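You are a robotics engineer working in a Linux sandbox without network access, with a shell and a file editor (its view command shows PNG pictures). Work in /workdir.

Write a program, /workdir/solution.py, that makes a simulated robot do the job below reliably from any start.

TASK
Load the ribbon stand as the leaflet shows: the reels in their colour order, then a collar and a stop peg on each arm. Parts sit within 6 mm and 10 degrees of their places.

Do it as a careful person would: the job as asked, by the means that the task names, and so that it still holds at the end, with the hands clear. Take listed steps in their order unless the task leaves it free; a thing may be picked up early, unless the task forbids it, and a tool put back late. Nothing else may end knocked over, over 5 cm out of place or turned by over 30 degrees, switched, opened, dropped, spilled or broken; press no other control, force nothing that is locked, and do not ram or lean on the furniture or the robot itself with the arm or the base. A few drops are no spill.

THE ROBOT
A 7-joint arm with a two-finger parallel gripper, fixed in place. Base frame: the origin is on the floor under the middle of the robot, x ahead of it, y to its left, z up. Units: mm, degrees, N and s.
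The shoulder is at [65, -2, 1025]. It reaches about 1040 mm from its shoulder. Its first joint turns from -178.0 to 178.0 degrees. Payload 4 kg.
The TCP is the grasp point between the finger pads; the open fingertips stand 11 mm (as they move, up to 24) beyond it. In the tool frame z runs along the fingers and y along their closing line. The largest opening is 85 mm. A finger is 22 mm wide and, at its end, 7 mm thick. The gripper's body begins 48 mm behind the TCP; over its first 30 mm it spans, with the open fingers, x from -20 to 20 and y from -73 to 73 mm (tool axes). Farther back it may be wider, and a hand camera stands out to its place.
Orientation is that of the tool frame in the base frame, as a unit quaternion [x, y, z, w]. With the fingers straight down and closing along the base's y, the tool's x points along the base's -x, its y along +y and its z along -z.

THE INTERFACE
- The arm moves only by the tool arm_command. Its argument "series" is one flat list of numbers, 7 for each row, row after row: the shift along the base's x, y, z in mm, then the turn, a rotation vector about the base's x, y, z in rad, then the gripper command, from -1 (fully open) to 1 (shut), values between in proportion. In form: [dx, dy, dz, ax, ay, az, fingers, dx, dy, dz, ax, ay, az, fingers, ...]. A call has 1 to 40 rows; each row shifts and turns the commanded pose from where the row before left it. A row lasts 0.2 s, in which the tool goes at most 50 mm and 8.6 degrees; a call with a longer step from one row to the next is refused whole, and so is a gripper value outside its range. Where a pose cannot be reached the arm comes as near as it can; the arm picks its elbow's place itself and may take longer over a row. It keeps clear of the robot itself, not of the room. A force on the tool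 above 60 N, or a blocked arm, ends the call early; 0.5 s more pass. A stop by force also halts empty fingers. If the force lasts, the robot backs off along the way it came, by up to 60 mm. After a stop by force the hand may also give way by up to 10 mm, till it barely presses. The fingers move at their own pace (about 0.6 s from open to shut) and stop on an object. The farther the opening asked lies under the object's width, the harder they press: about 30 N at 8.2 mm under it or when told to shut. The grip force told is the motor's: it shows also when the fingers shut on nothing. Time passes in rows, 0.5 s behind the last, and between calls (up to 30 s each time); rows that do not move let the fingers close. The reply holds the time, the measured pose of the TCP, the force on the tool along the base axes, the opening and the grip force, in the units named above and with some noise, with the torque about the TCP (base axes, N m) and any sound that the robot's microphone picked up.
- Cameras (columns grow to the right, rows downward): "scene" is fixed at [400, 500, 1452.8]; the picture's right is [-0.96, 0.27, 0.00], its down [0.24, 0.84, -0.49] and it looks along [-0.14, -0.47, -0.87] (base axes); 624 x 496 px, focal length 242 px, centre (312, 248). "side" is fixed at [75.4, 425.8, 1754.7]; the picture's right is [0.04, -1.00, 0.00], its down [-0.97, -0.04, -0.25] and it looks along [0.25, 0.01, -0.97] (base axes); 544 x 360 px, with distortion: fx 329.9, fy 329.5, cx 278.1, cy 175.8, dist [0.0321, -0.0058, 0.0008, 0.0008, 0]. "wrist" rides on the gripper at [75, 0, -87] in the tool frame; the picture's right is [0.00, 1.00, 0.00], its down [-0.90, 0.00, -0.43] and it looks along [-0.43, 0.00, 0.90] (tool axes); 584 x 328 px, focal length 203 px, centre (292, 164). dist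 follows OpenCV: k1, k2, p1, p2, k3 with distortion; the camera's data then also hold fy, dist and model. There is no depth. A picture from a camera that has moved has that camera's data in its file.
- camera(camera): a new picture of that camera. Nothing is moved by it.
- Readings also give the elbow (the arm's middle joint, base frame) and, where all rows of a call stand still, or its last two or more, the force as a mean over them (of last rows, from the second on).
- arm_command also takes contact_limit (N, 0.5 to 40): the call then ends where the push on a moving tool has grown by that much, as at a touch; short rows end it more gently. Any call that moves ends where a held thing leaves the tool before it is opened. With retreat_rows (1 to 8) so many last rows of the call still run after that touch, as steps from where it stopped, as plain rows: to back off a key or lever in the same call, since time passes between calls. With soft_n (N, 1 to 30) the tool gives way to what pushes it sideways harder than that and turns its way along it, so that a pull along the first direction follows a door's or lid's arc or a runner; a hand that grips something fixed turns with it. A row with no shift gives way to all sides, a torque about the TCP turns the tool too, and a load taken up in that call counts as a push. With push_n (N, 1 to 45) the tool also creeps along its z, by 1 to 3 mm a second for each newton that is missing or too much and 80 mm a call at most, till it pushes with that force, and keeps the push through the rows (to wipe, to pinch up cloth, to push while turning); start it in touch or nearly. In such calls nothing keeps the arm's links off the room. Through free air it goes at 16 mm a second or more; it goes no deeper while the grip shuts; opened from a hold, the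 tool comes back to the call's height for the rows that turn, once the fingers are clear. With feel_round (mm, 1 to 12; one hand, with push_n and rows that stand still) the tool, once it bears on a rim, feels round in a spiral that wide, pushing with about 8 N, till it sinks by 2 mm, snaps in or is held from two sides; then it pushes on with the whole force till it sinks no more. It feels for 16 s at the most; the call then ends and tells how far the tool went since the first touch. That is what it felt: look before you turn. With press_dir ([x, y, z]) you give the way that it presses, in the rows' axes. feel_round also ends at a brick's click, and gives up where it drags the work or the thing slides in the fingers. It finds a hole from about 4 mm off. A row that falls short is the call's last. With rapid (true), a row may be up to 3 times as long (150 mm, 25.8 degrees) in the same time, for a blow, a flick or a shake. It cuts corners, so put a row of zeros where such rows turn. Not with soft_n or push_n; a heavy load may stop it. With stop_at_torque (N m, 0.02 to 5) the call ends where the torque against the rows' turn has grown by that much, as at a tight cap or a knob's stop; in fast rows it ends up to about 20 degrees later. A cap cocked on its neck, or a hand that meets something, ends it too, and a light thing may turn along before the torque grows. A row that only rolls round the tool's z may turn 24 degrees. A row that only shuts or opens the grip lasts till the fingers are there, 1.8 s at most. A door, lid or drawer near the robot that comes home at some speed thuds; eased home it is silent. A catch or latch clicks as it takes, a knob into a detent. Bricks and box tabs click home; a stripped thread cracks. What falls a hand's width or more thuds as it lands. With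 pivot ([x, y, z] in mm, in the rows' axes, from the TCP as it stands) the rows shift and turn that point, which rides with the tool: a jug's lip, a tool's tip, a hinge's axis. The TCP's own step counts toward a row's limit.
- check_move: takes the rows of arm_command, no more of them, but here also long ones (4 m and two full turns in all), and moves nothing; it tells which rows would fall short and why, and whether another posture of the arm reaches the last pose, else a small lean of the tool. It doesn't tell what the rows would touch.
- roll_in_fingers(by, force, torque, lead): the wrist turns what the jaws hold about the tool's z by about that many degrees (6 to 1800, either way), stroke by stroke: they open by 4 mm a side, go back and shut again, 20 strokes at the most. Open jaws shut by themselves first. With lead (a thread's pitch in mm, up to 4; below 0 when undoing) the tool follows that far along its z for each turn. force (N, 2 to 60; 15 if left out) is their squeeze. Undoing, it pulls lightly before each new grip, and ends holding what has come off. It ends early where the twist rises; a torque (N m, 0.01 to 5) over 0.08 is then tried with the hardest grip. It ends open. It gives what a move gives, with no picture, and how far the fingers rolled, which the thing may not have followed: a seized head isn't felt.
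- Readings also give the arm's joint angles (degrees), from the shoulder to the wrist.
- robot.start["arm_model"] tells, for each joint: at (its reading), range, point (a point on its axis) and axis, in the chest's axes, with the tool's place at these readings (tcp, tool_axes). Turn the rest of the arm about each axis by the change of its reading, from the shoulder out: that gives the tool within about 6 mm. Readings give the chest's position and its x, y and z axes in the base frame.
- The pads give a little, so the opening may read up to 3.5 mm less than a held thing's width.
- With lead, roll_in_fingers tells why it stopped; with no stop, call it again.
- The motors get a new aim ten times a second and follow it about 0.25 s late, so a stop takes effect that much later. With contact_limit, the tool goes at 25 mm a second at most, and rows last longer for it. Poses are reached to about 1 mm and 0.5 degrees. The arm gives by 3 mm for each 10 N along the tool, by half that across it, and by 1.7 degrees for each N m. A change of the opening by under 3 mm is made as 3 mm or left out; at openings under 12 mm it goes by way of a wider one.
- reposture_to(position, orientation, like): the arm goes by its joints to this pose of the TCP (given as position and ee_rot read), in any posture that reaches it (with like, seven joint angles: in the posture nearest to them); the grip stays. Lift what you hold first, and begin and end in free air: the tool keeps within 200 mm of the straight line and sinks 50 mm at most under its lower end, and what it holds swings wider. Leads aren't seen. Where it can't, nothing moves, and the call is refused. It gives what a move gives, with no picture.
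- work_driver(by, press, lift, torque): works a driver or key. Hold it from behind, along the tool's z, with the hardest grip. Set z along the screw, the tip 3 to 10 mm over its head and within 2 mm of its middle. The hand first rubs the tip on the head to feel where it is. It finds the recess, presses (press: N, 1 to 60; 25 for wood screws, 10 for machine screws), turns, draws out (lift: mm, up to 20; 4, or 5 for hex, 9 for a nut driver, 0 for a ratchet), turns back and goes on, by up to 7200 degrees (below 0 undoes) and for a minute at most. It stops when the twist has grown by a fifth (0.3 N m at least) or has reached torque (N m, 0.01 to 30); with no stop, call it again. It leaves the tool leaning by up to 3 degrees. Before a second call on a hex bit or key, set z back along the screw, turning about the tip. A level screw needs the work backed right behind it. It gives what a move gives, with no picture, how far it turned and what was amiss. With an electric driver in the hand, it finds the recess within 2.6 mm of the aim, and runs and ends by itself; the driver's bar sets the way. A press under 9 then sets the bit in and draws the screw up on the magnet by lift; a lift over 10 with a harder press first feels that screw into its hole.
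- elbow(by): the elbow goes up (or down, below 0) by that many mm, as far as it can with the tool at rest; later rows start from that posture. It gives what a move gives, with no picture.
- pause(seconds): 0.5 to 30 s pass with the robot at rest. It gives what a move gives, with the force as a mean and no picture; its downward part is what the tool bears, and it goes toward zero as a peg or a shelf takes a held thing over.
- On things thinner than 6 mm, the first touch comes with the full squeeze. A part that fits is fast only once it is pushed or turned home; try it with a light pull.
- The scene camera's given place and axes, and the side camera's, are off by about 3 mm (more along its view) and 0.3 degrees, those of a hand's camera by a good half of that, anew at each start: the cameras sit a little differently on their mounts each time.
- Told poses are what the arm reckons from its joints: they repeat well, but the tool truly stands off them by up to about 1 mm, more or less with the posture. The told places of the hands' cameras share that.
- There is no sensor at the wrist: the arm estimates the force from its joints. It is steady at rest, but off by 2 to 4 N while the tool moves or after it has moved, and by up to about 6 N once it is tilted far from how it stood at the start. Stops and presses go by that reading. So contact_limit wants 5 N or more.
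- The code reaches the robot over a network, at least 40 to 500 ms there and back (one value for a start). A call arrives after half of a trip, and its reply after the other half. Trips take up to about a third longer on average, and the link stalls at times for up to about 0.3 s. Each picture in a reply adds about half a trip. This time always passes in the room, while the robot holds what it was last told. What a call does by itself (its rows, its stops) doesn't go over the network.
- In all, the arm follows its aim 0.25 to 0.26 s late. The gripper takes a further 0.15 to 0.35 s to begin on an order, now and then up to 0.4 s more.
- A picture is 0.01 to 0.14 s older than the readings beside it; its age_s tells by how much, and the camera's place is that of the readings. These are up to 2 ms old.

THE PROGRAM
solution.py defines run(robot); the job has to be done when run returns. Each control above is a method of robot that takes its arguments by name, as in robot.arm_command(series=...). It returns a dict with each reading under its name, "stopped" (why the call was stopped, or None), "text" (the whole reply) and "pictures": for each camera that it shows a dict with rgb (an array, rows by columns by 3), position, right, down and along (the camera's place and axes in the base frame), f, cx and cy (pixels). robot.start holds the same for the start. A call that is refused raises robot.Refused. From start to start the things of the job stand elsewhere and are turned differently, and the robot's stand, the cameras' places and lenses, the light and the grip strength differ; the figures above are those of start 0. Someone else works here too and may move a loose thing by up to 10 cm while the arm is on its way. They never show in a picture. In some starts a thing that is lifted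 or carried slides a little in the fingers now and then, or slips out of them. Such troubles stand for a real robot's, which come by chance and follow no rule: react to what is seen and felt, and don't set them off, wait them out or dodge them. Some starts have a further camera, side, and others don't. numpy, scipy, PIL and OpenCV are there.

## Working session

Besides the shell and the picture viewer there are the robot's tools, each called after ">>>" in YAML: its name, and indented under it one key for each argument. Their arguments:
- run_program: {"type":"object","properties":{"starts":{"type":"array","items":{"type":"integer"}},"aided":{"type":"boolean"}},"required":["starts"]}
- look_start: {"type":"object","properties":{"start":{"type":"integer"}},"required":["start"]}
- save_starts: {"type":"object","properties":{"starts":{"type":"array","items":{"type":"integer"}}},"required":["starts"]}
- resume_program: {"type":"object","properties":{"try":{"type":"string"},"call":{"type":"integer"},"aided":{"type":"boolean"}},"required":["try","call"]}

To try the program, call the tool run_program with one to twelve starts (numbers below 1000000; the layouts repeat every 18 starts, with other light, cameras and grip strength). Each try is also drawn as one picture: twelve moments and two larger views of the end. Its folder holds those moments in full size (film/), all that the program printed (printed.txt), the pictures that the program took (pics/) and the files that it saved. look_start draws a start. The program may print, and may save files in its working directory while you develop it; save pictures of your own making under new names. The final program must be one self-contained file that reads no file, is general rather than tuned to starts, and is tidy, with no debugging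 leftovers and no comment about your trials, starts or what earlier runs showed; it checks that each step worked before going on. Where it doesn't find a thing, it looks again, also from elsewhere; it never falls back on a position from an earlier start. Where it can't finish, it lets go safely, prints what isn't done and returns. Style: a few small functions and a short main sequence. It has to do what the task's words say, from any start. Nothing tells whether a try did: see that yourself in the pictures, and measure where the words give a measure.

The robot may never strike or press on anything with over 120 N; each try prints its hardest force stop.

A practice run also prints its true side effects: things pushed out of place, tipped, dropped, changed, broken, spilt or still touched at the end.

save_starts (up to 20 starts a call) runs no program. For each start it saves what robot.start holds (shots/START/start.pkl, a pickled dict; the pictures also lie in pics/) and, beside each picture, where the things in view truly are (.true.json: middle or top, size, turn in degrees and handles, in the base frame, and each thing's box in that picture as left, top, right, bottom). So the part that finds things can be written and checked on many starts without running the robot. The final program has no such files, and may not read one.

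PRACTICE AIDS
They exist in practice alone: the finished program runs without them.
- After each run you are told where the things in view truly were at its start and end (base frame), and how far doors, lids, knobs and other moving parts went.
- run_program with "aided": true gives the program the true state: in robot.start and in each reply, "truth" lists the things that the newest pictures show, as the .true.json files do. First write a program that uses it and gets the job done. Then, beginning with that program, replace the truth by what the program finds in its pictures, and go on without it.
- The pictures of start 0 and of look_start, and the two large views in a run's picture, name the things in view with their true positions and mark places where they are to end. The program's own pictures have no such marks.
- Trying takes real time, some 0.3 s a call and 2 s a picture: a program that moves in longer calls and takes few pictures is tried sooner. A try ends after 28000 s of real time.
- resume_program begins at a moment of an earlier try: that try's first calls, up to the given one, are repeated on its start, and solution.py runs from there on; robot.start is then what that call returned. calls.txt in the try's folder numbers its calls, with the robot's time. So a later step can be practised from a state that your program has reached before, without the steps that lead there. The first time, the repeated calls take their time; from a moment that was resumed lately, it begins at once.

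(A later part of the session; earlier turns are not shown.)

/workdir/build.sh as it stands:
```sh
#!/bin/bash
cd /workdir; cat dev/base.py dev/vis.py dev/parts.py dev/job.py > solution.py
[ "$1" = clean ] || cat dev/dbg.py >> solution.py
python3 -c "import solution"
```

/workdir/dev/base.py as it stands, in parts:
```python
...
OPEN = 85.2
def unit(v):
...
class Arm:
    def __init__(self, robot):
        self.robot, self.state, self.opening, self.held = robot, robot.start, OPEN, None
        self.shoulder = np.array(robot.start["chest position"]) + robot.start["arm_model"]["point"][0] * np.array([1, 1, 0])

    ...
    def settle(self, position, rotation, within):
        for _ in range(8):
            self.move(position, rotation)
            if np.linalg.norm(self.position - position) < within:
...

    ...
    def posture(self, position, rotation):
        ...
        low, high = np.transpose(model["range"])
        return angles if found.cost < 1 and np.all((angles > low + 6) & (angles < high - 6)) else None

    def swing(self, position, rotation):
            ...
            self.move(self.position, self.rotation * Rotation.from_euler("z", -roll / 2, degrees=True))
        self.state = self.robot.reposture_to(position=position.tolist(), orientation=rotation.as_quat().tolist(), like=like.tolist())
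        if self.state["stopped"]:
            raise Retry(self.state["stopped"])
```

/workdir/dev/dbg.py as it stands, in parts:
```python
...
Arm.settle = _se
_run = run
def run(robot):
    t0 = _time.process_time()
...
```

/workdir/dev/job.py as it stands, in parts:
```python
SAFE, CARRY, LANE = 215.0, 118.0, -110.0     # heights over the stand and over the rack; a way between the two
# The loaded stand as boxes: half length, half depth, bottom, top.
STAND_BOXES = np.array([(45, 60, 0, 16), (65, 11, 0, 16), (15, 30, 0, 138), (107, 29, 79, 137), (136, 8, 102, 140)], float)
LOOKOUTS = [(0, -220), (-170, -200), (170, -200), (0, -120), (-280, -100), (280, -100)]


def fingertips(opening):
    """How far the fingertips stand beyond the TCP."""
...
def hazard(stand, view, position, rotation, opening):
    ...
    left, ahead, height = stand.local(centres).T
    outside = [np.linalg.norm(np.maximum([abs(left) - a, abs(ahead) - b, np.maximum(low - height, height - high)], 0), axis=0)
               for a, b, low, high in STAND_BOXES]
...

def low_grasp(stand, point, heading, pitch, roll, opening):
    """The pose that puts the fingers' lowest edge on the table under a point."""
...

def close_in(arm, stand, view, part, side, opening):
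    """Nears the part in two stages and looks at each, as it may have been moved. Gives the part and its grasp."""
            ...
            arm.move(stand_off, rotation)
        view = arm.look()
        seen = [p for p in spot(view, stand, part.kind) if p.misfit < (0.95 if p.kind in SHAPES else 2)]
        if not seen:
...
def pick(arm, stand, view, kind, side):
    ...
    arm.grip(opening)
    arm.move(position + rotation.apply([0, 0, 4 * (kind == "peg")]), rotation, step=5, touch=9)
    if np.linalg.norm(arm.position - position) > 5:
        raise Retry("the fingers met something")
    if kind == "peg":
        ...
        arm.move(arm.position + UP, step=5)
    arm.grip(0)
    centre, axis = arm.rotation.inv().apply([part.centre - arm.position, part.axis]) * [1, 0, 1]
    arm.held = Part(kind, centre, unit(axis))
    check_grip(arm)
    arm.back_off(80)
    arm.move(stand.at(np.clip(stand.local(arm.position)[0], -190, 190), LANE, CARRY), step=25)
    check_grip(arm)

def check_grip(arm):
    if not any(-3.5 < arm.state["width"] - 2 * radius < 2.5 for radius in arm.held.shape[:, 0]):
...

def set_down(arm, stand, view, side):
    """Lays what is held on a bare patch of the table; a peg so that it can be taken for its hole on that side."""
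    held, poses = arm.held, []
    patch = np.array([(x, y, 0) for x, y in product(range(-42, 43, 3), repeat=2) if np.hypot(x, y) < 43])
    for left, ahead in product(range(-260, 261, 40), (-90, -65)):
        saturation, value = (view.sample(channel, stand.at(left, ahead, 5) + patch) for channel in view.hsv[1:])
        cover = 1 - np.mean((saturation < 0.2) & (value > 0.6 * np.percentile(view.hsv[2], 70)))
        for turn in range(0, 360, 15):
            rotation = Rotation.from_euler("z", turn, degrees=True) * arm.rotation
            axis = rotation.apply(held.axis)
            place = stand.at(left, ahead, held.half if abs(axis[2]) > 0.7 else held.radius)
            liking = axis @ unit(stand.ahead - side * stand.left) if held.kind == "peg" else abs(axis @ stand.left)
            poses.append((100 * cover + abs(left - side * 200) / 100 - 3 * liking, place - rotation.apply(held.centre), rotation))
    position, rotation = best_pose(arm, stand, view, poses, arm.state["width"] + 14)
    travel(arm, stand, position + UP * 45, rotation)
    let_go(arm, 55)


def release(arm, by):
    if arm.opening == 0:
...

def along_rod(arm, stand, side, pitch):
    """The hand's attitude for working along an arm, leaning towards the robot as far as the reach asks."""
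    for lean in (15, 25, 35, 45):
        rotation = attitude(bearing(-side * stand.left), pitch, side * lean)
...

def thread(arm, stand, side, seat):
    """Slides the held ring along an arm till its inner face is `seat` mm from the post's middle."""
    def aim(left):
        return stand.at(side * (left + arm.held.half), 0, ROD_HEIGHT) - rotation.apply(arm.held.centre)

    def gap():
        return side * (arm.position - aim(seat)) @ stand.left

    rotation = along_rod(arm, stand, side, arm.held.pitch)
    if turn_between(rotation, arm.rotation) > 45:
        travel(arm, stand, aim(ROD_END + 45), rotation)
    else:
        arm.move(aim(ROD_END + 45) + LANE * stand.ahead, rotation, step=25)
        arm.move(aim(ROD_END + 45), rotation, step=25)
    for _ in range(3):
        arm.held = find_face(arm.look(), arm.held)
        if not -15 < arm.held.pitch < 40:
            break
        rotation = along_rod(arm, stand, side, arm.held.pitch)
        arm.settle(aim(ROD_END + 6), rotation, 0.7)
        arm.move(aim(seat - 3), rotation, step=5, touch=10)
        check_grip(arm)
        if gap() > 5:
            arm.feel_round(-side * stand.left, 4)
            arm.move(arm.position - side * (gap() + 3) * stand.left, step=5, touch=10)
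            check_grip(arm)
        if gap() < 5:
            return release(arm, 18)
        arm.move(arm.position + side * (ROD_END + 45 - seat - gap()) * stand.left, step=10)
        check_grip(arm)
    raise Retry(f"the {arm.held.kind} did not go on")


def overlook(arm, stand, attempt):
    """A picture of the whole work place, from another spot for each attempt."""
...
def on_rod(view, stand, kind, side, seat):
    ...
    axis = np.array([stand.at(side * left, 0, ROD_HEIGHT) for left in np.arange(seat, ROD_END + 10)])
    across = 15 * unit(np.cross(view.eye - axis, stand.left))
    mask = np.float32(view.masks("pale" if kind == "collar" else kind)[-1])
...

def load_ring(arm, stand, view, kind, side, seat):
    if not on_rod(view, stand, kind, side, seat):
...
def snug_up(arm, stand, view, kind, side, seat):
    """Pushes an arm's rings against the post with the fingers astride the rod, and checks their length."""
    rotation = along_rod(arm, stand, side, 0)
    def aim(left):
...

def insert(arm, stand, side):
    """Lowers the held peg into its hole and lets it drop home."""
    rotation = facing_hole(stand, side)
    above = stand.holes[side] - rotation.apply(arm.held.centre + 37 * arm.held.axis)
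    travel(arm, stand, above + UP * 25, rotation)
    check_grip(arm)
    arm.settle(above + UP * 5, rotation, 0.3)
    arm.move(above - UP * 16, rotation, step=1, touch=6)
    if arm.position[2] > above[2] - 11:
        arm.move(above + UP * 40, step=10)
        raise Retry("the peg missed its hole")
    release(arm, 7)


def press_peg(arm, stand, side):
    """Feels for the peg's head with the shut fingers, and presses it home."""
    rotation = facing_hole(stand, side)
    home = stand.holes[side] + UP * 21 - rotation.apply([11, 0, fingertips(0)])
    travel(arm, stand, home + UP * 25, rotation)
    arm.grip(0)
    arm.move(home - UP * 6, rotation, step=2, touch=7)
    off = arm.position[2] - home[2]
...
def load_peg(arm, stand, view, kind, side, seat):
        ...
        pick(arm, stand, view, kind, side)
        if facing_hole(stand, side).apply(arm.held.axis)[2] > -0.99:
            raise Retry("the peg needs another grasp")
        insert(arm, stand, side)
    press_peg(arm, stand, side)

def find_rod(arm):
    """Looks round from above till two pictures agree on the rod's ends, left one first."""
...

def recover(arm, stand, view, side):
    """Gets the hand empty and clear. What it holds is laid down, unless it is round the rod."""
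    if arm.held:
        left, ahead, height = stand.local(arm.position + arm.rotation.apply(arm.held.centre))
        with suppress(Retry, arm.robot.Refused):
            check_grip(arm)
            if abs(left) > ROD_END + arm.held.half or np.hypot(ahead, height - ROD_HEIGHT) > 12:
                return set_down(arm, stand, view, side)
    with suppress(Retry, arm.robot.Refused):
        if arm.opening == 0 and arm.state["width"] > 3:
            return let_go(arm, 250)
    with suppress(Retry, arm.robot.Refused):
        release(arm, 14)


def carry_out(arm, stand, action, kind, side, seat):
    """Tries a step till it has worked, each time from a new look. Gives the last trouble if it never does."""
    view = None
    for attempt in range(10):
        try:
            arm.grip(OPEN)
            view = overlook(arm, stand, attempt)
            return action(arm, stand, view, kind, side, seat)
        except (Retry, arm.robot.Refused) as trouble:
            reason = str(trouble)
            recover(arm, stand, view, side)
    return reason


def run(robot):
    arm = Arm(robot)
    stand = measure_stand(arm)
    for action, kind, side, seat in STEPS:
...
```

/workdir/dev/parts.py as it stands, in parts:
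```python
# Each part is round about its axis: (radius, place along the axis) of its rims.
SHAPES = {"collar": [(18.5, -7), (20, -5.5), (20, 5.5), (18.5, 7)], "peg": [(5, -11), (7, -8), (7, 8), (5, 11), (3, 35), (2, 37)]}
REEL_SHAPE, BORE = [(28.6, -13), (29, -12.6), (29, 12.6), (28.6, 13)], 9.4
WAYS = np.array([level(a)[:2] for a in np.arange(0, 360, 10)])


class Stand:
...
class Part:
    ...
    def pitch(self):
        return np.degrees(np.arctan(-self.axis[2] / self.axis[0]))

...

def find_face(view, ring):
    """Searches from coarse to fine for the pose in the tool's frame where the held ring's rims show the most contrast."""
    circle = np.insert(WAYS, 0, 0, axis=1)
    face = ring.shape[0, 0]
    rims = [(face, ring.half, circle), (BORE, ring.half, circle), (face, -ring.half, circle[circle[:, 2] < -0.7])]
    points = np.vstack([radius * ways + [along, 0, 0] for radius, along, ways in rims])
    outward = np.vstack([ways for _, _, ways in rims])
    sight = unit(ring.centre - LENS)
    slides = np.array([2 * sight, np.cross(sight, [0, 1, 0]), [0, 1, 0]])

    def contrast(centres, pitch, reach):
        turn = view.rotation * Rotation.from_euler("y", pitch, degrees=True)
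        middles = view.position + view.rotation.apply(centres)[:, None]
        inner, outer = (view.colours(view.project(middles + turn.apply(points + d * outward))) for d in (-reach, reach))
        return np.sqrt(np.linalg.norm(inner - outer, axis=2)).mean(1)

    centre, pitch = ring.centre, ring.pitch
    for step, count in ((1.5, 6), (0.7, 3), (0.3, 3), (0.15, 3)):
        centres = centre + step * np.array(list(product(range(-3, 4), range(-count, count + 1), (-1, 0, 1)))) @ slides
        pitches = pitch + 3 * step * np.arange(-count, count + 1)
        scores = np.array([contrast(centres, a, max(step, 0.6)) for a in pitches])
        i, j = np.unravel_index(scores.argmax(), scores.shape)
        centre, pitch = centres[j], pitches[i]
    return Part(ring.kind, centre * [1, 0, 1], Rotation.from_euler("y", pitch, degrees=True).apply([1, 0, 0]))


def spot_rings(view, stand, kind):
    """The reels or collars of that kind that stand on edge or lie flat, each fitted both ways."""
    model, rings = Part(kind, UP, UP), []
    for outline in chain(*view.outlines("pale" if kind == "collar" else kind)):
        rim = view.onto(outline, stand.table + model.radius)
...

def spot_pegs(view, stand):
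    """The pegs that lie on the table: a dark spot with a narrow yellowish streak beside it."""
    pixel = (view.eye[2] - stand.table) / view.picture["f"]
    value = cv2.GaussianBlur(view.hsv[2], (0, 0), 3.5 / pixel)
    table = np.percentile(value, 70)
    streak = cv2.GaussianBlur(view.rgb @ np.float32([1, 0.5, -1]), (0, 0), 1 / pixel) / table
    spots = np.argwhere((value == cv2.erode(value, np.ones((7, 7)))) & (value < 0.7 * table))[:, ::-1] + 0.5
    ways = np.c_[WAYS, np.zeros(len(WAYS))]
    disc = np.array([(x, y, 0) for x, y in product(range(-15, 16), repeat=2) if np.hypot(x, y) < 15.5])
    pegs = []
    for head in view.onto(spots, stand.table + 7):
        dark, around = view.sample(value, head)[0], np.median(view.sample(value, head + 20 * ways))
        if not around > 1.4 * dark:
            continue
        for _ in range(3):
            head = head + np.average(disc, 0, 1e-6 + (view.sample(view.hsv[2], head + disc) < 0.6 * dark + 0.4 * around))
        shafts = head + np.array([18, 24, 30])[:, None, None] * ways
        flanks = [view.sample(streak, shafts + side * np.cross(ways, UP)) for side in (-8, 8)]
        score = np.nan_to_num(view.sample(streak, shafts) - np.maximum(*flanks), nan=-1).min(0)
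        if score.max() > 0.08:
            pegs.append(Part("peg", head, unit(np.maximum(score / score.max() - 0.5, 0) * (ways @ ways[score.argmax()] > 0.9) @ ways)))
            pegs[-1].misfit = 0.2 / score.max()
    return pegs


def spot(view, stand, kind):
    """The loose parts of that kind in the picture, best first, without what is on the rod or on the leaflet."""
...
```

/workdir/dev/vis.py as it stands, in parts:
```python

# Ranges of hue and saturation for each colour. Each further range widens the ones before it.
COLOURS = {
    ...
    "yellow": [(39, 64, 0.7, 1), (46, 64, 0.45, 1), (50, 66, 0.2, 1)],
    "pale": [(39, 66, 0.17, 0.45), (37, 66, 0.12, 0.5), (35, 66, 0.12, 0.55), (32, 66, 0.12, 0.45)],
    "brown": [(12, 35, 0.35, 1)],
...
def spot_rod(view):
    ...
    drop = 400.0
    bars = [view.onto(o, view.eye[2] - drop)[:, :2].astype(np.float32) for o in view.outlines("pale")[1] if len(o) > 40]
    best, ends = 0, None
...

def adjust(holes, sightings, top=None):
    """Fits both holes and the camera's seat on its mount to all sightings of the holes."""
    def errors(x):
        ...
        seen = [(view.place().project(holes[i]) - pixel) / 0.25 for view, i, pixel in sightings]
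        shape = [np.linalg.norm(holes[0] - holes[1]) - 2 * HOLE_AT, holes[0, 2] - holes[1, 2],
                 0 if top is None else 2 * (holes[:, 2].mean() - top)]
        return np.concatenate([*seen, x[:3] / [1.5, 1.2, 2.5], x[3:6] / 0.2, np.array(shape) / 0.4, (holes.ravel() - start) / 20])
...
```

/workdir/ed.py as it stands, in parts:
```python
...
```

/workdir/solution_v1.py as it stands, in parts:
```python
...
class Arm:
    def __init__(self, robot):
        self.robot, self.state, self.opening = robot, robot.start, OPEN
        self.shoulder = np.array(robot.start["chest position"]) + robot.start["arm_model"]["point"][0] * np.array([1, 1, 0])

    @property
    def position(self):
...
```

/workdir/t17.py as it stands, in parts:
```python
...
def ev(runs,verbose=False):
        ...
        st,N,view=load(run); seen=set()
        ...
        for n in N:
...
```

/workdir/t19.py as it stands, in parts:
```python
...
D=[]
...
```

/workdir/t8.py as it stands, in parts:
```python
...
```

```bash
cd /workdir && cp -r dev dev_014 && python3 - <<'E'
from ed import *
B,P,J,D='dev/base.py','dev/parts.py','dev/job.py','dev/dbg.py'
sub(B,'''        self.robot, self.state, self.opening, self.held = robot, robot.start, OPEN, None
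''','''        self.robot, self.state, self.opening = robot, robot.start, OPEN
        self.held = None        # the part in the fingers, in the tool's frame
        self.blocked = []       # poses that the present step could not get to
''')
sub(B,'''        for _ in range(8):
            self.move(position, rotation)''','''        for _ in range(5):
            self.move(position, rotation)''')
sub(B,'''        return angles if found.cost < 1 and np.all((angles > low + 6) & (angles < high - 6)) else None
''','''        free = np.all((angles > low + 6) & (angles < high - 6)) and abs(angles[0]) < 100 and angles[5] > 0
        return angles if free and found.cost < 1 else None
''')
between(B,'        self.state = self.robot.reposture_to(',None,'''        try:
            self.state = self.robot.reposture_to(position=position.tolist(), orientation=rotation.as_quat().tolist(), like=like.tolist())
        except self.robot.Refused as refusal:
            self.give_up(position, rotation, refusal)
        if self.state["stopped"]:
            raise Retry(self.state["stopped"])

    def give_up(self, position, rotation, reason):
        self.blocked.append((position, rotation))
        raise Retry(reason)
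''')
sub(P,'''        return np.degrees(np.arctan(-self.axis[2] / self.axis[0]))''','''        """For a held part, the hand's pitch that lays its axis level."""
        return wrap(2 * bearing([self.axis[0], -self.axis[2]])) / 2''')
between(P,'    sight = unit(ring.centre - LENS)','def spot_rings','''    sight = unit(-LENS)
    slides = np.array([2 * sight, np.cross(sight, [0, 1, 0]), [0, 1, 0]])

    def contrast(centres, pitch, reach):
        turn = view.rotation * Rotation.from_euler("y", pitch, degrees=True)
        middles = view.position + view.rotation.apply(centres)[:, None]
        inner, outer = (view.colours(view.project(middles + turn.apply(points + d * outward))) for d in (-reach, reach))
        return np.sqrt(np.linalg.norm(inner - outer, axis=2)).mean(1)

    centres, pitch = np.array(list(product(np.arange(-18, 18, 1.5), (-1, 1), np.arange(-33, 26, 1.5)))), ring.pitch
    for step, count in ((1.5, 6), (0.7, 3), (0.3, 3), (0.15, 3)):
        if step < 1:
            centres = centre + step * np.array(list(product(range(-3, 4), range(-3, 4), (-1, 0, 1)))) @ slides
        pitches = pitch + 3 * step * np.arange(-count, count + 1)
        scores = np.array([contrast(centres, a, max(step, 0.6)) for a in pitches])
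        i, j = np.unravel_index(scores.argmax(), scores.shape)
        centre, pitch = centres[j], pitches[i]
    return Part(ring.kind, centre * [1, 0, 1], Rotation.from_euler("y", pitch, degrees=True).apply([1, 0, 0]))


''')
between(P,'def spot_pegs','def spot(','''def spot_pegs(view, stand):
    """The pegs that lie about: a dark grey spot of the head's size with a narrow pale streak beside it."""
    pixel = (view.eye[2] - stand.table) / view.picture["f"]
    value = cv2.GaussianBlur(view.hsv[2], (0, 0), 3.5 / pixel)
    table = np.percentile(value, 70)
    streak = cv2.GaussianBlur(view.rgb @ np.float32([0, 2, -1.2]), (0, 0), 1 / pixel) / table
    spots = np.argwhere((value == cv2.erode(value, np.ones((7, 7)))) & (value < 0.7 * table))[:, ::-1] + 0.5
    ways, pegs = np.c_[WAYS, np.zeros(len(WAYS))], []
    for head in view.onto(spots, stand.table + 7):
        dark, around = view.sample(value, head)[0], np.median(view.sample(value, head + 20 * ways))
        if not around > max(1.4 * dark, 0.6 * table):
            continue
        for _ in range(3):
            inside = view.sample(view.hsv[2], head + 15.5 * DISC) < 0.6 * dark + 0.4 * around
            head = head + np.average(15.5 * DISC, 0, inside + 1e-6)
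        shafts = head + np.array([18, 24, 30])[:, None, None] * ways
        flanks = [view.sample(streak, shafts + side * np.cross(ways, UP)) for side in (-8, 8)]
        score = np.nan_to_num(view.sample(streak, shafts) - np.maximum(*flanks), nan=-1).mean(0)
        if score.max() > 0.09 and 0.24 < inside.mean() < 0.83:
            pegs.append(Part("peg", head, unit(np.maximum(score / score.max() - 0.5, 0) * (ways @ ways[score.argmax()] > 0.9) @ ways)))
            pegs[-1].misfit = 0.15 / score.max() + 2 * view.sample(view.hsv[1], head)[0]
    return pegs


''')
sub(P,'''WAYS = np.array([level(a)[:2] for a in np.arange(0, 360, 10)])
''','''WAYS = np.array([level(a)[:2] for a in np.arange(0, 360, 10)])
DISC = np.array([(x, y, 0) for x, y in product(np.linspace(-1, 1, 31), repeat=2) if np.hypot(x, y) <= 1])
''')
# ---- job
between(J,'# The loaded stand as boxes','LOOKOUTS','''# The loaded stand and the rack's block as boxes: ahead, half length, half depth, bottom, top.
BOXES = np.array([(0, 45, 60, 0, 16), (0, 65, 11, 0, 16), (0, 15, 30, 0, 138), (0, 107, 29, 79, 137), (0, 136, 8, 102, 140),
                  (-193, 40, 15, 0, 30)], float)
''')
sub(J,'''(280, -100)]
''','''(280, -100)]
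# Where a peg's tip tries for its hole, along and across the hand's heading.
POKES = [(0, 0), (1.6, 0), (-1.6, 0), (0.8, 1.4), (-0.8, -1.4), (0.8, -1.4), (-0.8, 1.4), (3.2, 0), (-3.2, 0)]
''')
between(J,'    outside = [np.linalg','def low_grasp','''    outside = [np.linalg.norm(np.maximum([abs(left) - a, abs(ahead - middle) - b, np.maximum(low - height, height - high)], 0), axis=0)
               for middle, a, b, low, high in BOXES]
    leaflet = np.maximum(50 + 0.3 * height - ahead, height - 280)
    gaps = np.vstack([*outside, leaflet, np.where(radii > 12, height, np.inf)]) - radii
    shadows = (centres - np.outer(height - 15, UP))[:, None] + (radii[:, None, None] + 3) * DISC[::13]
    clutter = (view.sample(view.hsv[1], shadows) > 0.25).mean(1) @ np.clip(1 - (height - radii) / 50, 0, 1)
    return (np.maximum(0, np.minimum(radii, 10) - gaps) ** 2).sum() / 4 + 10 * clutter


def best_pose(arm, stand, view, poses, opening):
    """Of (cost, position, rotation), the reachable one that costs least with its hazard and is unlike those that were blocked."""
    def total(cost, position, rotation):
        alike = sum(np.linalg.norm((position - p)[:2]) < 200 and turn_between(rotation, r) < 22 for p, r in arm.blocked)
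        return cost + 20 * alike + hazard(stand, view, position, rotation, opening)

    for _, position, rotation in sorted(poses, key=lambda pose: total(*pose)):
        if reachable(arm, stand, position, rotation) and reachable(arm, stand, position - rotation.apply([0, 0, 150]), rotation):
            return position, rotation
    raise Retry("out of reach")


''')
between(J,'def low_grasp','def close_in','''def low_grasp(point, height, heading, pitch, roll, opening):
    """The pose that puts the fingers' lowest edge at that height under a point."""
    rotation = attitude(heading, pitch, roll)
    nip = rotation.apply([11 * np.clip(pitch / 30, -1, 1), 0, fingertips(opening)])
    return np.append(point[:2], height + abs(np.sin(np.radians(roll))) * (opening / 2 + 7)) - nip, rotation


def grasps(stand, part, side):
    """The ways to take a part, as (cost, position, rotation). The costly ones only serve to lay it somewhere better."""
    along = bearing(part.axis)
    if part.kind == "peg":
        yield -6, *low_grasp(part.centre, stand.table + 1.5, along + 180, -45, 0, 14)
        for shaft, flip, yaw, pitch, roll in product((0, 1), (0, 180), (0, 25, -25), (0, 20, -20, 35), (0, 10, -10)):
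            cost = 4 * shaft + abs(yaw) / 5 + abs(pitch) / 10 + abs(roll) / 3
            yield cost, *low_grasp(part.centre + 25 * shaft * part.axis, stand.table + 1.5, along + flip + yaw, pitch, roll, 26)
    elif abs(part.axis[2]) > 0.7:
        for heading, (cost, pitch) in product(range(0, 360, 15), ((0, -60), (6, -35), (8, 0))):
            yield cost + level(heading) @ stand.ahead, *low_grasp(part.centre, stand.table + 5, heading, pitch, 0, 2 * part.radius)
    else:
        for flip, pitch, roll in product((0, 180), (0, 15, 30), (0, 15, -15)):
            rotation = attitude(along + flip, pitch, roll)
            cost = pitch / 5 + abs(roll) / 5 + side * level(along + flip) @ stand.left
            yield cost, part.centre - rotation.apply([-6 if part.kind == "collar" else 0, 0, 7]), rotation


''')
sub(J,'''        view = arm.look()
        seen = [p for p in spot(view, stand, part.kind)''','''        seen = [p for p in spot(arm.look(), stand, part.kind)''')
sub(J,'''    arm.move(position + rotation.apply([0, 0, 4 * (kind == "peg")]), rotation, step=5, touch=9)
    if np.linalg.norm(arm.position - position) > 5:
        raise Retry("the fingers met something")''','''    arm.move(position + rotation.apply([0, 0, 4.5 * (kind == "peg")]), rotation, step=5, touch=9)
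    if np.linalg.norm(arm.position - position) > 5.5:
        arm.give_up(position, rotation, "the fingers met something")''')
between(J,'def set_down','def release','''def set_down(arm, stand, view, side):
    """Lays what is held on a bare patch of the table; a peg so that it can be taken for its hole on that side."""
    held, poses = arm.held, []
    pitch, height = (held.pitch, held.radius) if abs(held.pitch) < 50 else (held.pitch % 180 - 90, held.half)
    for left, ahead in product(range(-260, 261, 40), (-90, -65)):
        saturation, value = (view.sample(channel, stand.at(left, ahead, 5) + 43 * DISC) for channel in view.hsv[1:])
        cover = 1 - np.mean((saturation < 0.2) & (value > 0.6 * np.percentile(view.hsv[2], 70)))
        for heading in range(0, 360, 15):
            rotation = attitude(heading, pitch)
            axis = rotation.apply(held.axis)
            liking = axis @ unit(stand.ahead - side * stand.left) if held.kind == "peg" else abs(axis @ stand.left)
            cost = 100 * cover + abs(left - side * 200) / 100 - 3 * liking
            poses.append((cost, stand.at(left, ahead, height) - rotation.apply(held.centre), rotation))
    position, rotation = best_pose(arm, stand, view, poses, arm.state["width"] + 14)
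    travel(arm, stand, position + UP * 45, rotation)
    let_go(arm, 75)


''')
between(J,'def thread','def overlook','''def thread(arm, stand, side, seat):
    """Slides the held ring along an arm till its inner face is about `seat` mm from the post's middle."""
    def aim(left):
        return stand.at(side * (left + arm.held.half), 0, ROD_HEIGHT) - rotation.apply(arm.held.centre)

    def gap():
        return side * (arm.position - aim(seat)) @ stand.left

    rotation = along_rod(arm, stand, side)
    if turn_between(rotation, arm.rotation) > 45:
        travel(arm, stand, aim(ROD_END + 45), rotation)
    else:
        arm.move(aim(ROD_END + 45) + LANE * stand.ahead, rotation, step=25)
        arm.move(aim(ROD_END + 45), rotation, step=25)
    for _ in range(3):
        check_grip(arm)
        arm.held = find_face(arm.look(), arm.held)
        rotation = along_rod(arm, stand, side)
        if arm.held.pitch > 20:     # the camera hangs low, so the next rings have to push this one on
            seat = max(seat, 67)
        arm.settle(aim(ROD_END + 6), rotation, 0.7)
        arm.move(aim(seat - 3), rotation, step=5, touch=10)
        check_grip(arm)
        if gap() > 12:
            arm.feel_round(-side * stand.left, 4)
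            arm.move(arm.position - side * (gap() + 3) * stand.left, step=5, touch=10)
            check_grip(arm)
        if gap() < 12:
            return release(arm, 18)
        arm.move(arm.position + side * (ROD_END + 45 - seat - gap()) * stand.left, step=10)
    raise Retry(f"the {arm.held.kind} did not go on")


''')
between(J,'def along_rod','    for lean in','''def along_rod(arm, stand, side):
    """The hand's attitude for working along an arm, with a held ring in line, leaning towards the robot as far as the reach asks."""
    pitch = arm.held.pitch if arm.held else 0
    if not -15 < pitch < 40:
        raise Retry(f"the {arm.held.kind} needs another grasp")
''')
sub(J,'along_rod(arm, stand, side, 0)','along_rod(arm, stand, side)',0)
between(J,'    across = 15 * unit','def load_ring','''    across = np.arange(-15, 16)[:, None, None] * unit(np.cross(view.eye - axis, stand.left))
    mask = np.float32(view.masks("pale" if kind == "collar" else kind)[-1])
    return (view.sample(mask, axis + across).mean(0) > 0.8).sum() >= 8


''')
between(J,'def insert','def press_peg','''def insert(arm, stand, side):
    """Lowers the held peg into its hole, trying round about where it meets the rim, and lets it drop home."""
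    rotation = facing_hole(stand, side)
    if rotation.apply(arm.held.axis)[2] > -0.99:
        raise Retry("the peg needs another grasp")
    centred = stand.holes[side] - rotation.apply(arm.held.centre + 37 * arm.held.axis)
    along = unit(stand.ahead - side * stand.left)
    travel(arm, stand, centred + UP * 25, rotation)
    for poke in POKES:
        above = centred + poke[0] * along + poke[1] * np.cross(UP, along)
        check_grip(arm)
        arm.settle(above + UP * 5, rotation, 0.45)
        arm.move(above - UP * 16, rotation, step=1, touch=6)
        if arm.position[2] < above[2] - 11:
            return release(arm, 7)
        arm.move(np.append(arm.position[:2], above[2] + 8), step=10)
    arm.move(centred + UP * 40, step=10)
    raise Retry("the peg missed its hole")


''')
sub(J,'''        if facing_hole(stand, side).apply(arm.held.axis)[2] > -0.99:
            raise Retry("the peg needs another grasp")
        insert''','''        insert''')
between(J,'def recover','def run','''def recover(arm, stand, view, side):
    """Gets the hand empty and clear. What it holds is laid down, unless it is round the rod."""
    for _ in range(3 if arm.held else 0):
        left, ahead, height = stand.local(arm.position + arm.rotation.apply(arm.held.centre))
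        with suppress(Retry):
            check_grip(arm)
            if abs(left) > ROD_END + arm.held.half or np.hypot(ahead, height - ROD_HEIGHT) > 12:
                return set_down(arm, stand, view, side)
        if not arm.held:
            break
    with suppress(Retry):
        if arm.opening == 0 and arm.state["width"] > 3:
            return let_go(arm, 250)
    with suppress(Retry):
        release(arm, 14)


def carry_out(arm, stand, action, kind, side, seat):
    """Tries a step till it has worked, each time from a new look. Gives the last trouble if it never does."""
    view, arm.blocked = None, []
    for attempt in range(14):
        try:
            arm.grip(OPEN)
            view = overlook(arm, stand, attempt)
            return action(arm, stand, view, kind, side, seat)
        except Retry as trouble:
            reason = str(trouble)
            recover(arm, stand, view, side)
    return reason


''')
sub(D,'''_run = run
''','''_grip = Arm.grip
def _gr(s, opening):
    if opening == 0 and s.opening == 26 and s.robot.start.get('truth'):
        s.look(); _log('    before shutting', _tool(s, 'peg'))
    _grip(s, opening)
Arm.grip = _gr
_run = run
''')
E
./build.sh; cat > t22.py <<'E'
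from tl import *
import re
# in-hand check of find_face on logged looks
for run in ['012_start1','014_start1','014_start2','014_start3','014_start4']:
    st,N,view=load(run); o=[]
    for l in open(f'runs/{run}/log.txt'):
        m=re.match(r'\[(\d+) \d+s\]   in hand (\w+) \[(.*?)\] pitch (\S+) was \[(.*?)\] true \(array\(\[(.*?)\]',l)
        if not m: continue
        n=int(m[1]); v=view(n); old=np.array(m[3].split(),float); was=np.array(m[5].split(),float); tr=np.array(m[6].split(','),float)
        t0=time.time(); r=find_face(v,Part(m[2],was,np.array([1.,0,0]))); 
        o.append(f'{m[2][:3]} {(r.centre-tr)[[0,2]].round(1)} {(r.centre-old)[[0,2]].round(1)} p{r.pitch:.0f}'.replace('  ',' '))
    print(run,round(time.time()-t0,1),' | '.join(o))
E
python3 t22.py; python3 t8.py peg
```

```text
36 peg 1 3d m0.3 | peg 1 8d m0.3 | FALSE peg [-267. -171.] m1.5 | FALSE peg [ 195. -167.] m1.6 | FALSE peg [ 261. -168.] m1.6 | FALSE peg [-137. -164.] m1.6 | FALSE peg [ -87. -173.] m1.8 | FALSE peg [-204. -173.] m2.5 0.0
37 peg 4 1d m0.3 | peg 5 2d m0.3 | FALSE peg [ -90. -167.] m1.6 | FALSE peg [-217. -175.] m2.0 | FALSE peg [-217. -160.] m2.0 | FALSE peg [ 112. -165.] m2.4 0.0
38 peg 2 1d m0.2 | peg 5 6d m0.3 | FALSE peg [ -88. -159.] m1.5 | FALSE peg [-140. -164.] m1.6 0.0
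39 peg 3 1d m0.3 | peg 2 2d m0.5 | FALSE peg [-273. -173.] m1.4 | FALSE peg [ -88. -174.] m1.6 | FALSE peg [-144. -164.] m1.9 | FALSE peg [ 188. -164.] m2.0 0.0
40 peg 2 8d m0.4 | FALSE peg [ -92. -165.] m1.9 | FALSE peg [-154. -165.] m1.9 | FALSE peg [ 107. -163.] m2.0 | FALSE peg [-219. -163.] m2.1 0.0
41 peg 3 2d m0.3 | peg 4 2d m0.4 | FALSE peg [-273. -168.] m1.3 | FALSE peg [ -88. -172.] m2.0 | FALSE peg [-144. -166.] m2.1 0.0
42 peg 1 1d m0.3 | peg 3 0d m0.5 | FALSE peg [-268. -157.] m1.4 | FALSE peg [-274. -175.] m1.5 | FALSE peg [ -91. -173.] m1.7 | FALSE peg [-144. -170.] m1.9 | FALSE peg [-209. -155.] m2.6 | FALSE peg [35.  4.] m2.8 | FALSE peg [-210. -174.] m2.8 0.0
43 peg 1 0d m0.2 | peg 2 6d m0.3 | FALSE peg [-155. -167.] m2.2 | FALSE peg [-221. -167.] m2.4 | FALSE peg [ -95. -166.] m2.8 0.0
44 peg 3 1d m0.2 | peg 3 5d m0.3 | FALSE peg [-275. -152.] m1.3 | FALSE peg [ -14. -173.] m1.5 | FALSE peg [-154. -167.] m2.0 | FALSE peg [ -91. -168.] m2.2 | FALSE peg [-217. -168.] m2.3 | FALSE peg [ 111. -167.] m2.3 0.0
45 peg 5 1d m0.2 | peg 3 2d m0.2 | FALSE peg [ -95. -161.] m1.5 | FALSE peg [-148. -171.] m2.0 | FALSE peg [-218. -155.] m2.6 0.0
46 peg 2 1d m0.3 | FALSE peg [-138. -166.] m1.6 | FALSE peg [ -89. -164.] m1.7 | FALSE peg [ 188. -171.] m2.4 | FALSE peg [-203. -160.] m2.6 0.0
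47 peg 4 0d m0.3 | peg 2 11d m0.4 | FALSE peg [-221. -169.] m2.5 | FALSE peg [-160. -169.] m2.5 0.0Traceback (most recent call last):
  File "/workdir/t22.py", line 12, in <module>
    print(run,round(time.time()-t0,1),' | '.join(o))
                                ^^
NameError: name 't0' is not defined
```

```bash
cd /workdir && python3 - <<'E'
from ed import *
J='dev/job.py'
between(J,'def recover','def carry_out','''def recover(arm, stand, view, side):
    """Gets the hand empty and clear. What it holds is laid down, unless it is round the rod."""
    for attempt in range(4):
        with suppress(Retry):
            if not arm.held or arm.state["width"] < 2.5:
                return release(arm, 14)
            left, ahead, height = stand.local(arm.position + arm.rotation.apply(arm.held.centre))
            if attempt == 3 or (abs(left) < ROD_END + arm.held.half and np.hypot(ahead, height - ROD_HEIGHT) < 12):
                return let_go(arm, 250)
            return set_down(arm, stand, view, side)


''')
sub(J,'''    arm.grip(0)
    centre, axis = arm.rotation.inv().apply([part.centre - arm.position, part.axis]) * [1, 0, 1]
    arm.held = Part(kind, centre, unit(axis))
    check_grip(arm)
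''','''    arm.grip(0)
    if not fits(part, arm.state["width"]):
        raise Retry(f"the fingers missed the {kind}")
    centre, axis = arm.rotation.inv().apply([part.centre - arm.position, part.axis]) * [1, 0, 1]
    arm.held = Part(kind, centre, unit(axis))
''')
between(J,'def check_grip','def set_down','''def fits(part, width):
    return width > 2.5 and any(-3.5 < width - 2 * radius < 2.5 for radius in part.shape[:, 0])


def check_grip(arm):
    if not fits(arm.held, arm.state["width"]):
        raise Retry(f"the {arm.held.kind} has slipped")


''')
E
./build.sh; grep "in hand" runs/014_start1/log.txt | head -3; sed -i 's/in hand (\\w+)/in hand (\\w+)/; s/\\\]   in hand/\\] +in hand/; s/true \\(array\\(\\\[/true \\(array\\(\\[/' t22.py; grep -n "re.match" t22.py
```

```text
[58 85s]   in hand blue [-1.   0.   5.6] pitch 1.4 was [-0.2 -0.   6.8] true (array([-0.6, -0.8,  6. ]), 90) w 57.7
[86 127s]   in hand red [-0.4  0.   0.8] pitch 1.7 was [-0.  -0.   7.3] true (array([0.3, 0.9, 0.5]), 90) w 57.4
[110 170s]   in hand pink [-1.5  0.   5. ] pitch 0.2 was [-0.8 -0.   6.7] true (array([-1.5, -1.5,  5.4]), 89) w 57.7
7:        m=re.match(r'\[(\d+) \d+s\] +in hand (\w+) \[(.*?)\] pitch (\S+) was \[(.*?)\] true \(array\(\[(.*?)\]',l)
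```

```bash
cd /workdir && sed -i "s/for run in \['012_start1',/for run in [/" t22.py && python3 t22.py
```

```text
014_start1 0.2 blu [-0.3 -0.4] [ 0.1 -0. ] p1 | red [-0.5 -0. ] [ 0.2 -0.3] p1 | pin [-0.1 -0.4] [-0.1 0. ] p-0 | yel [-0.3 0. ] [ 0.2 -0.2] p1 | pur [-0.7 -0.6] [ 0.1 -0.2] p1 | gre [-0.9 0.2] [ 0.3 -0.4] p1 | col [ 3.6 -49.1] [ 4.5 -50.1] p-17 | col [ 19.3 -35.1] [ 19.4 -34.9] p17
014_start2 0.2 blu [0.4 0.2] [ 0.1 -0.3] p2 | red [-1.7 0.4] [-0.2 0.1] p2 | pin [ 0.1 -0.2] [ 0.2 -0.1] p2 | yel [-1.7 1.2] [ 0.1 -0.1] p1 | pur [0.5 0.4] [ 0.1 -0.2] p2 | gre [-0.7 0.3] [ 0.2 -0.3] p1 | col [ 20.7 -36.2] [ 20. -37.2] p28 | col [ 19. -38.1] [ 20.5 -37.7] p30
014_start3 0.2 blu [-0. 0.] [ 0.2 -0.2] p1 | red [0.6 0.3] [ 0.3 -0.4] p1 | pin [-0.1 -0.7] [ 0.1 -0. ] p-0 | yel [ 1. -1.] [-0.  0.1] p0 | pur [-1.  0.4] [-0.1 0.1] p1 | gre [-0.2 0.6] [ 0.1 -0.3] p1 | col [ -1.8 -24. ] [ -2.1 -23.4] p31 | col [-0.1 1.4] [ -7.3 -23.1] p3 | col [23.9 0.6] [ 13.2 -20.7] p-9 | col [-0.  0.7] [-3.9 -8.1] p17 | col [ 22.3 -37.1] [ 21. -37.1] p14
014_start4 0.2 blu [-0.4 0.7] [ 0.1 -0.2] p0 | red [-1.2 1.7] [ 0.1 -0.1] p1 | pin [ 0.3 -0.5] [ 0.1 -0.2] p2 | yel [-0.2 -0.6] [-0.1 0.1] p0
```

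```bash
cd /workdir && cat > t23.py <<'E'
from tl import *
import re,sys
ims=[]
for run in sys.argv[2:]:
    st,N,view=load(run); o=[]
    for l in open(f'runs/{run}/log.txt'):
        m=re.match(r'\[(\d+) \d+s\] +in hand (\w+) \[(.*?)\] pitch (\S+) was \[(.*?)\] true \(array\(\[(.*?)\]',l)
        if not m or not re.search(sys.argv[1],m[2]): continue
        n=int(m[1]); v=view(n); old=np.array(m[3].split(),float); was=np.array(m[5].split(),float); tr=np.array(m[6].split(','),float)
        r=find_face(v,Part(m[2],was,np.array([1.,0,0]))); 
        im=np.ascontiguousarray(cv2.imread(v.file))
        for p in v.project(v.position+v.rotation.apply(r.rims())): cv2.circle(im,tuple(p.astype(int)),1,(0,0,255),-1)
        im=im[40:328,150:434].copy(); cv2.putText(im,f'{run[-1]} {n} {tr}',(2,12),0,0.4,(0,255,255),1); ims.append(im)
while len(ims)%5: ims.append(np.zeros_like(ims[0]))
cv2.imwrite('v/a.png',np.vstack([np.hstack(ims[i:i+5]) for i in range(0,len(ims),5)]))
E
python3 t23.py collar 014_start1 014_start2 014_start3
```

```text
(no output)
```

View /workdir/v/a.png

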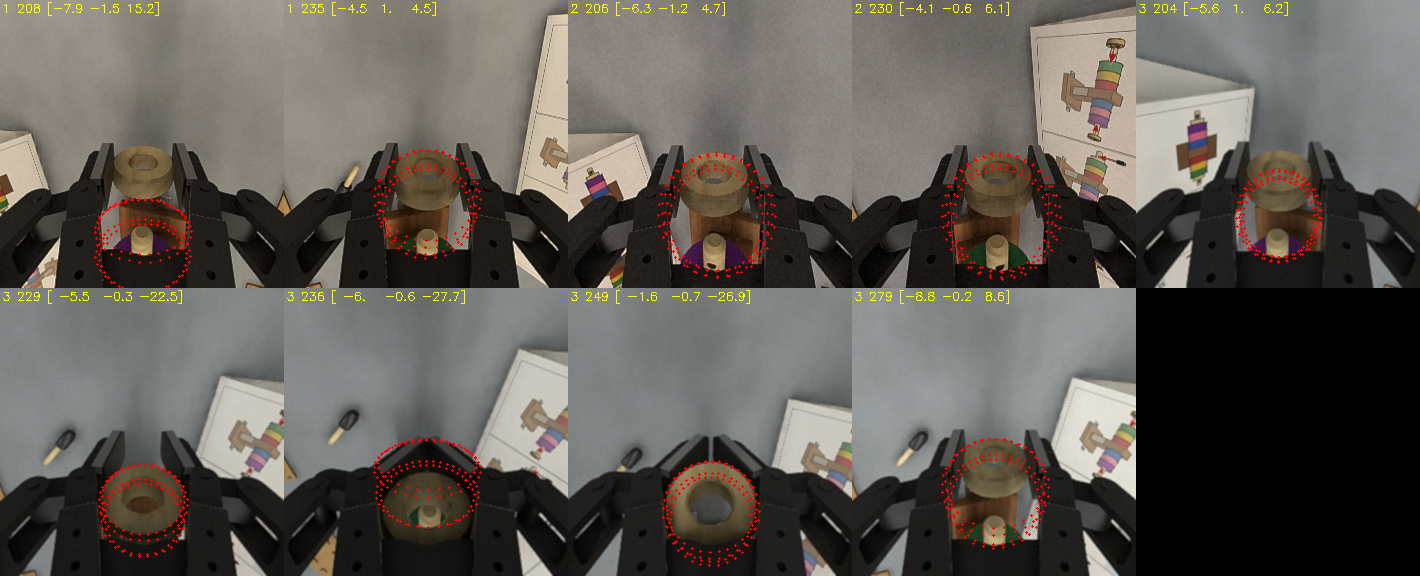

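```bash
cd /workdir && cat > t24.py <<'E'
from tl import *
import re,sys
for run in ['014_start1','014_start2','014_start3','014_start4']:
    st,N,view=load(run); o=[]
    for l in open(f'runs/{run}/log.txt'):
        m=re.match(r'\[(\d+) \d+s\] +in hand (\w+) \[(.*?)\] pitch (\S+) was \[(.*?)\] true \(array\(\[(.*?)\]',l)
        if not m or m[2] not in('collar','yellow','pink','purple'): continue
        n=int(m[1]); v=view(n); tr=np.array(m[6].split(','),float); r=Part(m[2],tr,UP)
        pts=v.position+v.rotation.apply(tr+[r.half,0,0]+np.insert(WAYS,0,0,axis=1)*(r.shape[0,0]+BORE)/2)
        print(run[-1],n,m[2],[np.percentile(v.sample(c,pts),[10,90]).round(2).tolist() for c in np.float64(v.hsv)],v.sample(np.float32(v.masks('pale' if m[2]=='collar' else m[2])[-1]),pts).mean())
E
python3 t24.py
```

```text
1 110 pink [[338.59, 339.87], [0.52, 0.53], [143.65, 155.24]] 1.0
1 134 yellow [[45.08, 45.79], [0.86, 0.88], [115.16, 138.13]] 1.0
1 157 purple [[281.67, 283.01], [0.66, 0.68], [91.43, 98.91]] 1.0
1 208 collar [[38.6, 40.96], [0.37, 0.43], [92.4, 128.62]] 1.0
1 235 collar [[39.14, 41.53], [0.39, 0.43], [85.88, 100.51]] 1.0
2 105 pink [[339.05, 340.55], [0.52, 0.53], [157.6, 167.46]] 1.0
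2 129 yellow [[44.55, 45.7], [0.86, 0.89], [107.85, 129.87]] 1.0
2 152 purple [[281.95, 284.0], [0.66, 0.69], [82.62, 91.48]] 1.0
2 206 collar [[37.85, 40.37], [0.38, 0.42], [103.76, 130.57]] 1.0
2 230 collar [[37.59, 40.9], [0.38, 0.43], [79.53, 110.43]] 1.0
3 106 pink [[339.26, 340.08], [0.53, 0.54], [135.39, 145.48]] 1.0
3 131 yellow [[45.25, 45.76], [0.86, 0.87], [107.13, 129.7]] 1.0
3 154 purple [[281.63, 282.67], [0.66, 0.67], [89.12, 95.15]] 1.0
3 204 collar [[38.68, 40.73], [0.36, 0.4], [99.33, 128.84]] 1.0
3 229 collar [[38.92, 41.16], [0.38, 0.43], [81.27, 97.23]] 1.0
3 236 collar [[39.44, 41.9], [0.39, 0.45], [45.12, 71.73]] 1.0
3 249 collar [[38.67, 40.58], [0.38, 0.43], [77.67, 140.35]] 1.0
3 279 collar [[39.14, 40.94], [0.38, 0.41], [86.2, 106.55]] 1.0
4 108 pink [[339.34, 341.19], [0.52, 0.54], [143.58, 154.66]] 1.0
4 133 yellow [[44.58, 46.08], [0.85, 0.87], [139.99, 164.45]] 1.0
```

```bash
cd /workdir && python3 - <<'E'
from ed import *
P='dev/parts.py'; V='dev/vis.py'; J='dev/job.py'
between(P,'def find_face','def spot_rings','''def find_face(view, ring):
    """Searches from coarse to fine for the pose in the tool's frame where the held ring shows its colour and the sharpest rims."""
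    circle = np.insert(WAYS, 0, 0, axis=1)
    face = ring.shape[0, 0]
    rims = [(face, ring.half, circle), (BORE, ring.half, circle), (face, -ring.half, circle[circle[:, 2] < -0.7])]
    points = np.vstack([radius * ways + [along, 0, 0] for radius, along, ways in rims])
    outward = np.vstack([ways for _, _, ways in rims])
    band = np.vstack([radius * circle[::3] + [ring.half, 0, 0] for radius in (BORE + 3, face - 3)])
    mask = np.float32(view.masks(ring.kind)[-1])
    sight = unit(-LENS)
    slides = np.array([2 * sight, np.cross(sight, [0, 1, 0]), [0, 1, 0]])

    def score(centres, pitch, reach):
        turn = view.rotation * Rotation.from_euler("y", pitch, degrees=True)
        middles = view.position + view.rotation.apply(centres)[:, None]
        inner, outer = (view.colours(view.project(middles + turn.apply(points + d * outward))) for d in (-reach, reach))
        coloured = np.nan_to_num(view.sample(mask, middles + turn.apply(band))).mean(1)
        return np.sqrt(np.linalg.norm(inner - outer, axis=2)).mean(1) * (0.2 + np.minimum(coloured, 0.85))

    centres, pitch = np.array(list(product(np.arange(-18, 18, 1.5), (-1, 1), np.arange(-33, 26, 1.5)))), ring.pitch
    for step, count in ((1.5, 6), (0.7, 3), (0.3, 3), (0.15, 3)):
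        pitches = pitch + 3 * step * np.arange(-count, count + 1)
        scores = np.array([score(centres, a, max(step, 0.6)) for a in pitches])
        i, j = np.unravel_index(scores.argmax(), scores.shape)
        centre, pitch = centres[j], pitches[i]
        centres = centre + 0.46 * step * np.array(list(product(range(-3, 4), range(-3, 4), (-1, 0, 1)))) @ slides
    return Part(ring.kind, centre * [1, 0, 1], Rotation.from_euler("y", pitch, degrees=True).apply([1, 0, 0]))


''')
sub(V,'''    "pale": [''','''    "collar": [''')
sub(V,'''# Ranges of hue and saturation for each colour. Each further range widens the ones before it.''','''# Ranges of hue and saturation for each colour. Each further range widens the ones before it. The rod is as pale as a collar.''')
sub(V,'view.outlines("pale")','view.outlines("collar")')
sub(P,'view.outlines("pale" if kind == "collar" else kind)','view.outlines(kind)')
sub(J,'view.masks("pale" if kind == "collar" else kind)','view.masks(kind)')
E
./build.sh; python3 t22.py
```

```text
014_start1 0.2 blu [-0.6 0.1] [-0.2 0.5] p2 | red [-0.5 0. ] [ 0.2 -0.3] p1 | pin [-0. -0.3] [-0.  0.1] p0 | yel [-0.4 0.1] [ 0.1 -0.1] p1 | pur [-0.7 -0.6] [ 0.1 -0.2] p1 | gre [-0.9 0.2] [ 0.3 -0.4] p1 | col [-0.8 0.7] [ 0.1 -0.3] p-2 | col [0.1 0.1] [0.2 0.3] p1
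014_start2 0.2 blu [0.4 0.4] [ 0.1 -0.1] p2 | red [-1.6 0.3] [-0.1 -0. ] p2 | pin [-0. -0.] [0.1 0.1] p2 | yel [-1.8 1.4] [0. 0.1] p1 | pur [0.4 0.5] [-0. -0.1] p2 | gre [-0.6 0.2] [ 0.3 -0.4] p1 | col [0.5 1.3] [-0.2 0.3] p-1 | col [-1.5 -0.3] [-0.  0.1] p-0
014_start3 0.2 blu [ 0.2 -0.3] [ 0.4 -0.5] p1 | red [0.4 0.6] [ 0.1 -0.1] p1 | pin [-0. -0.9] [ 0.2 -0.2] p-0 | yel [ 1. -1.2] [ 0. -0.1] p-0 | pur [-1.  0.3] [-0.1 0. ] p1 | gre [-0.1 0.5] [ 0.2 -0.4] p1 | col [ 0.4 -0.7] [ 0.1 -0.1] p0 | col [0.1 1.2] [ -7.1 -23.3] p3 | col [-10.1 10.7] [-20.8 -10.6] p20 | col [-0.1 0.8] [-4. -8.] p17 | col [ 1.6 -0.2] [ 0.3 -0.2] p1
014_start4 0.2 blu [-0.5 0.9] [-0. 0.] p0 | red [-1.2 1.6] [ 0.1 -0.2] p1 | pin [ 0.3 -0.5] [ 0.1 -0.2] p2 | yel [-0.2 -0.6] [-0.1 0.1] p0
```

```bash
cd /workdir && python3 - <<'E'
from ed import *
J='dev/job.py'
between(J,'def carry_out',None,'''def carry_out(arm, stand, action, kind, side, seat):
    """Tries a step till it has worked, each time from a new look."""
    view, arm.blocked = None, []
    for attempt in range(ATTEMPTS):
        try:
            arm.grip(OPEN)
            view = overlook(arm, stand, attempt)
            return action(arm, stand, view, kind, side, seat)
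        except Retry:
            recover(arm, stand, view, side)
            if attempt == ATTEMPTS - 1:
                raise


def run(robot):
    arm, steps = Arm(robot), list(STEPS)
    try:
        stand = measure_stand(arm)
        while steps:
            carry_out(arm, stand, *steps[0])
            steps.pop(0)
        overlook(arm, stand, 0)
    except (Retry, robot.Refused) as trouble:
        print("Stopped:", trouble)
    for _, kind, side, _ in steps:
        print("Not done:", kind, "on the", "left" if side == LEFT else "right", "arm")
''')
sub(J,'''# Where a peg's tip''','''ATTEMPTS = 14
# Where a peg's tip''')
between(J,'def find_rod','STEPS = ','''def look_from(arm, eye, rotation):
    """A picture with the camera at that place, or None if the arm does not get there."""
    with suppress(Retry):
        move = arm.move if turn_between(rotation, arm.rotation) < 3 else arm.swing
        move(eye - rotation.apply(LENS), rotation)
        arm.rest()
        return arm.look()


def find_rod(arm):
    """Looks round from above till two pictures agree on the rod's ends, left one first."""
    azimuths = sorted((-70, -35, 0, 35, 70), key=lambda a: abs(a - bearing(arm.position - arm.shoulder)))
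    for reach, azimuth in product((430, 540), azimuths):
        ends, eye = None, arm.shoulder + level(azimuth) * reach + UP * 205
        for _ in range(3):
            view = look_from(arm, eye, attitude(bearing(arm.shoulder - eye), -38))
            before, ends = ends, view and spot_rod(view)
            if ends is None:
                break
            middle = ends.mean(0)
            if before is not None and np.linalg.norm(middle - before.mean(0)) < 25:
                return ends if np.cross(middle - arm.shoulder, ends[0] - ends[1])[2] > 0 else ends[::-1]
            eye = middle - level(bearing(middle - arm.shoulder)) * 90 + UP * 330
    raise Retry("no stand in sight")


def measure_stand(arm):
    """Sights both peg holes from the attitudes that the work will use."""
    ends = find_rod(arm)
    holes = ends.mean(0) + (ends - ends.mean(0)) * HOLE_AT / ROD_END + UP * HOLE_RISE
    sightings = []
    for side, inserting, (back, across, up) in product((LEFT, RIGHT), (False, True), ((130, 0, 200), (120, 60, 150), (140, -60, 140))):
        stand = Stand(holes)
        rotation = facing_hole(stand, side) if inserting else along_rod(arm, stand, side)
        way = level(bearing(rotation.apply([-1, 0, 0])))
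        eye = stand.holes[side] - way * back + np.cross(UP, way) * across + UP * up
        if not inserting:
            eye += way * 50 - stand.ahead * 60 + UP * 40
        if view := look_from(arm, eye, rotation):
            pixels = [spot_hole(view, hole, 15 if len(sightings) < 3 else 5) for hole in holes]
            sightings += [(view, i, pixel) for i, pixel in enumerate(pixels) if pixel is not None]
            holes = adjust(holes, sightings)
    if any(sum(i == k for _, i, _ in sightings) < 3 for k in (0, 1)):
        raise Retry("the peg holes are not seen")
    return Stand(holes)


''')
V='dev/vis.py'
sub(V,'def adjust(holes, sightings, top=None):','def adjust(holes, sightings):')
sub(V,'''holes[0, 2] - holes[1, 2],
                 0 if top is None else 2 * (holes[:, 2].mean() - top)]''','''holes[0, 2] - holes[1, 2]]''')
E
./build.sh
```

```text
(no output)
```

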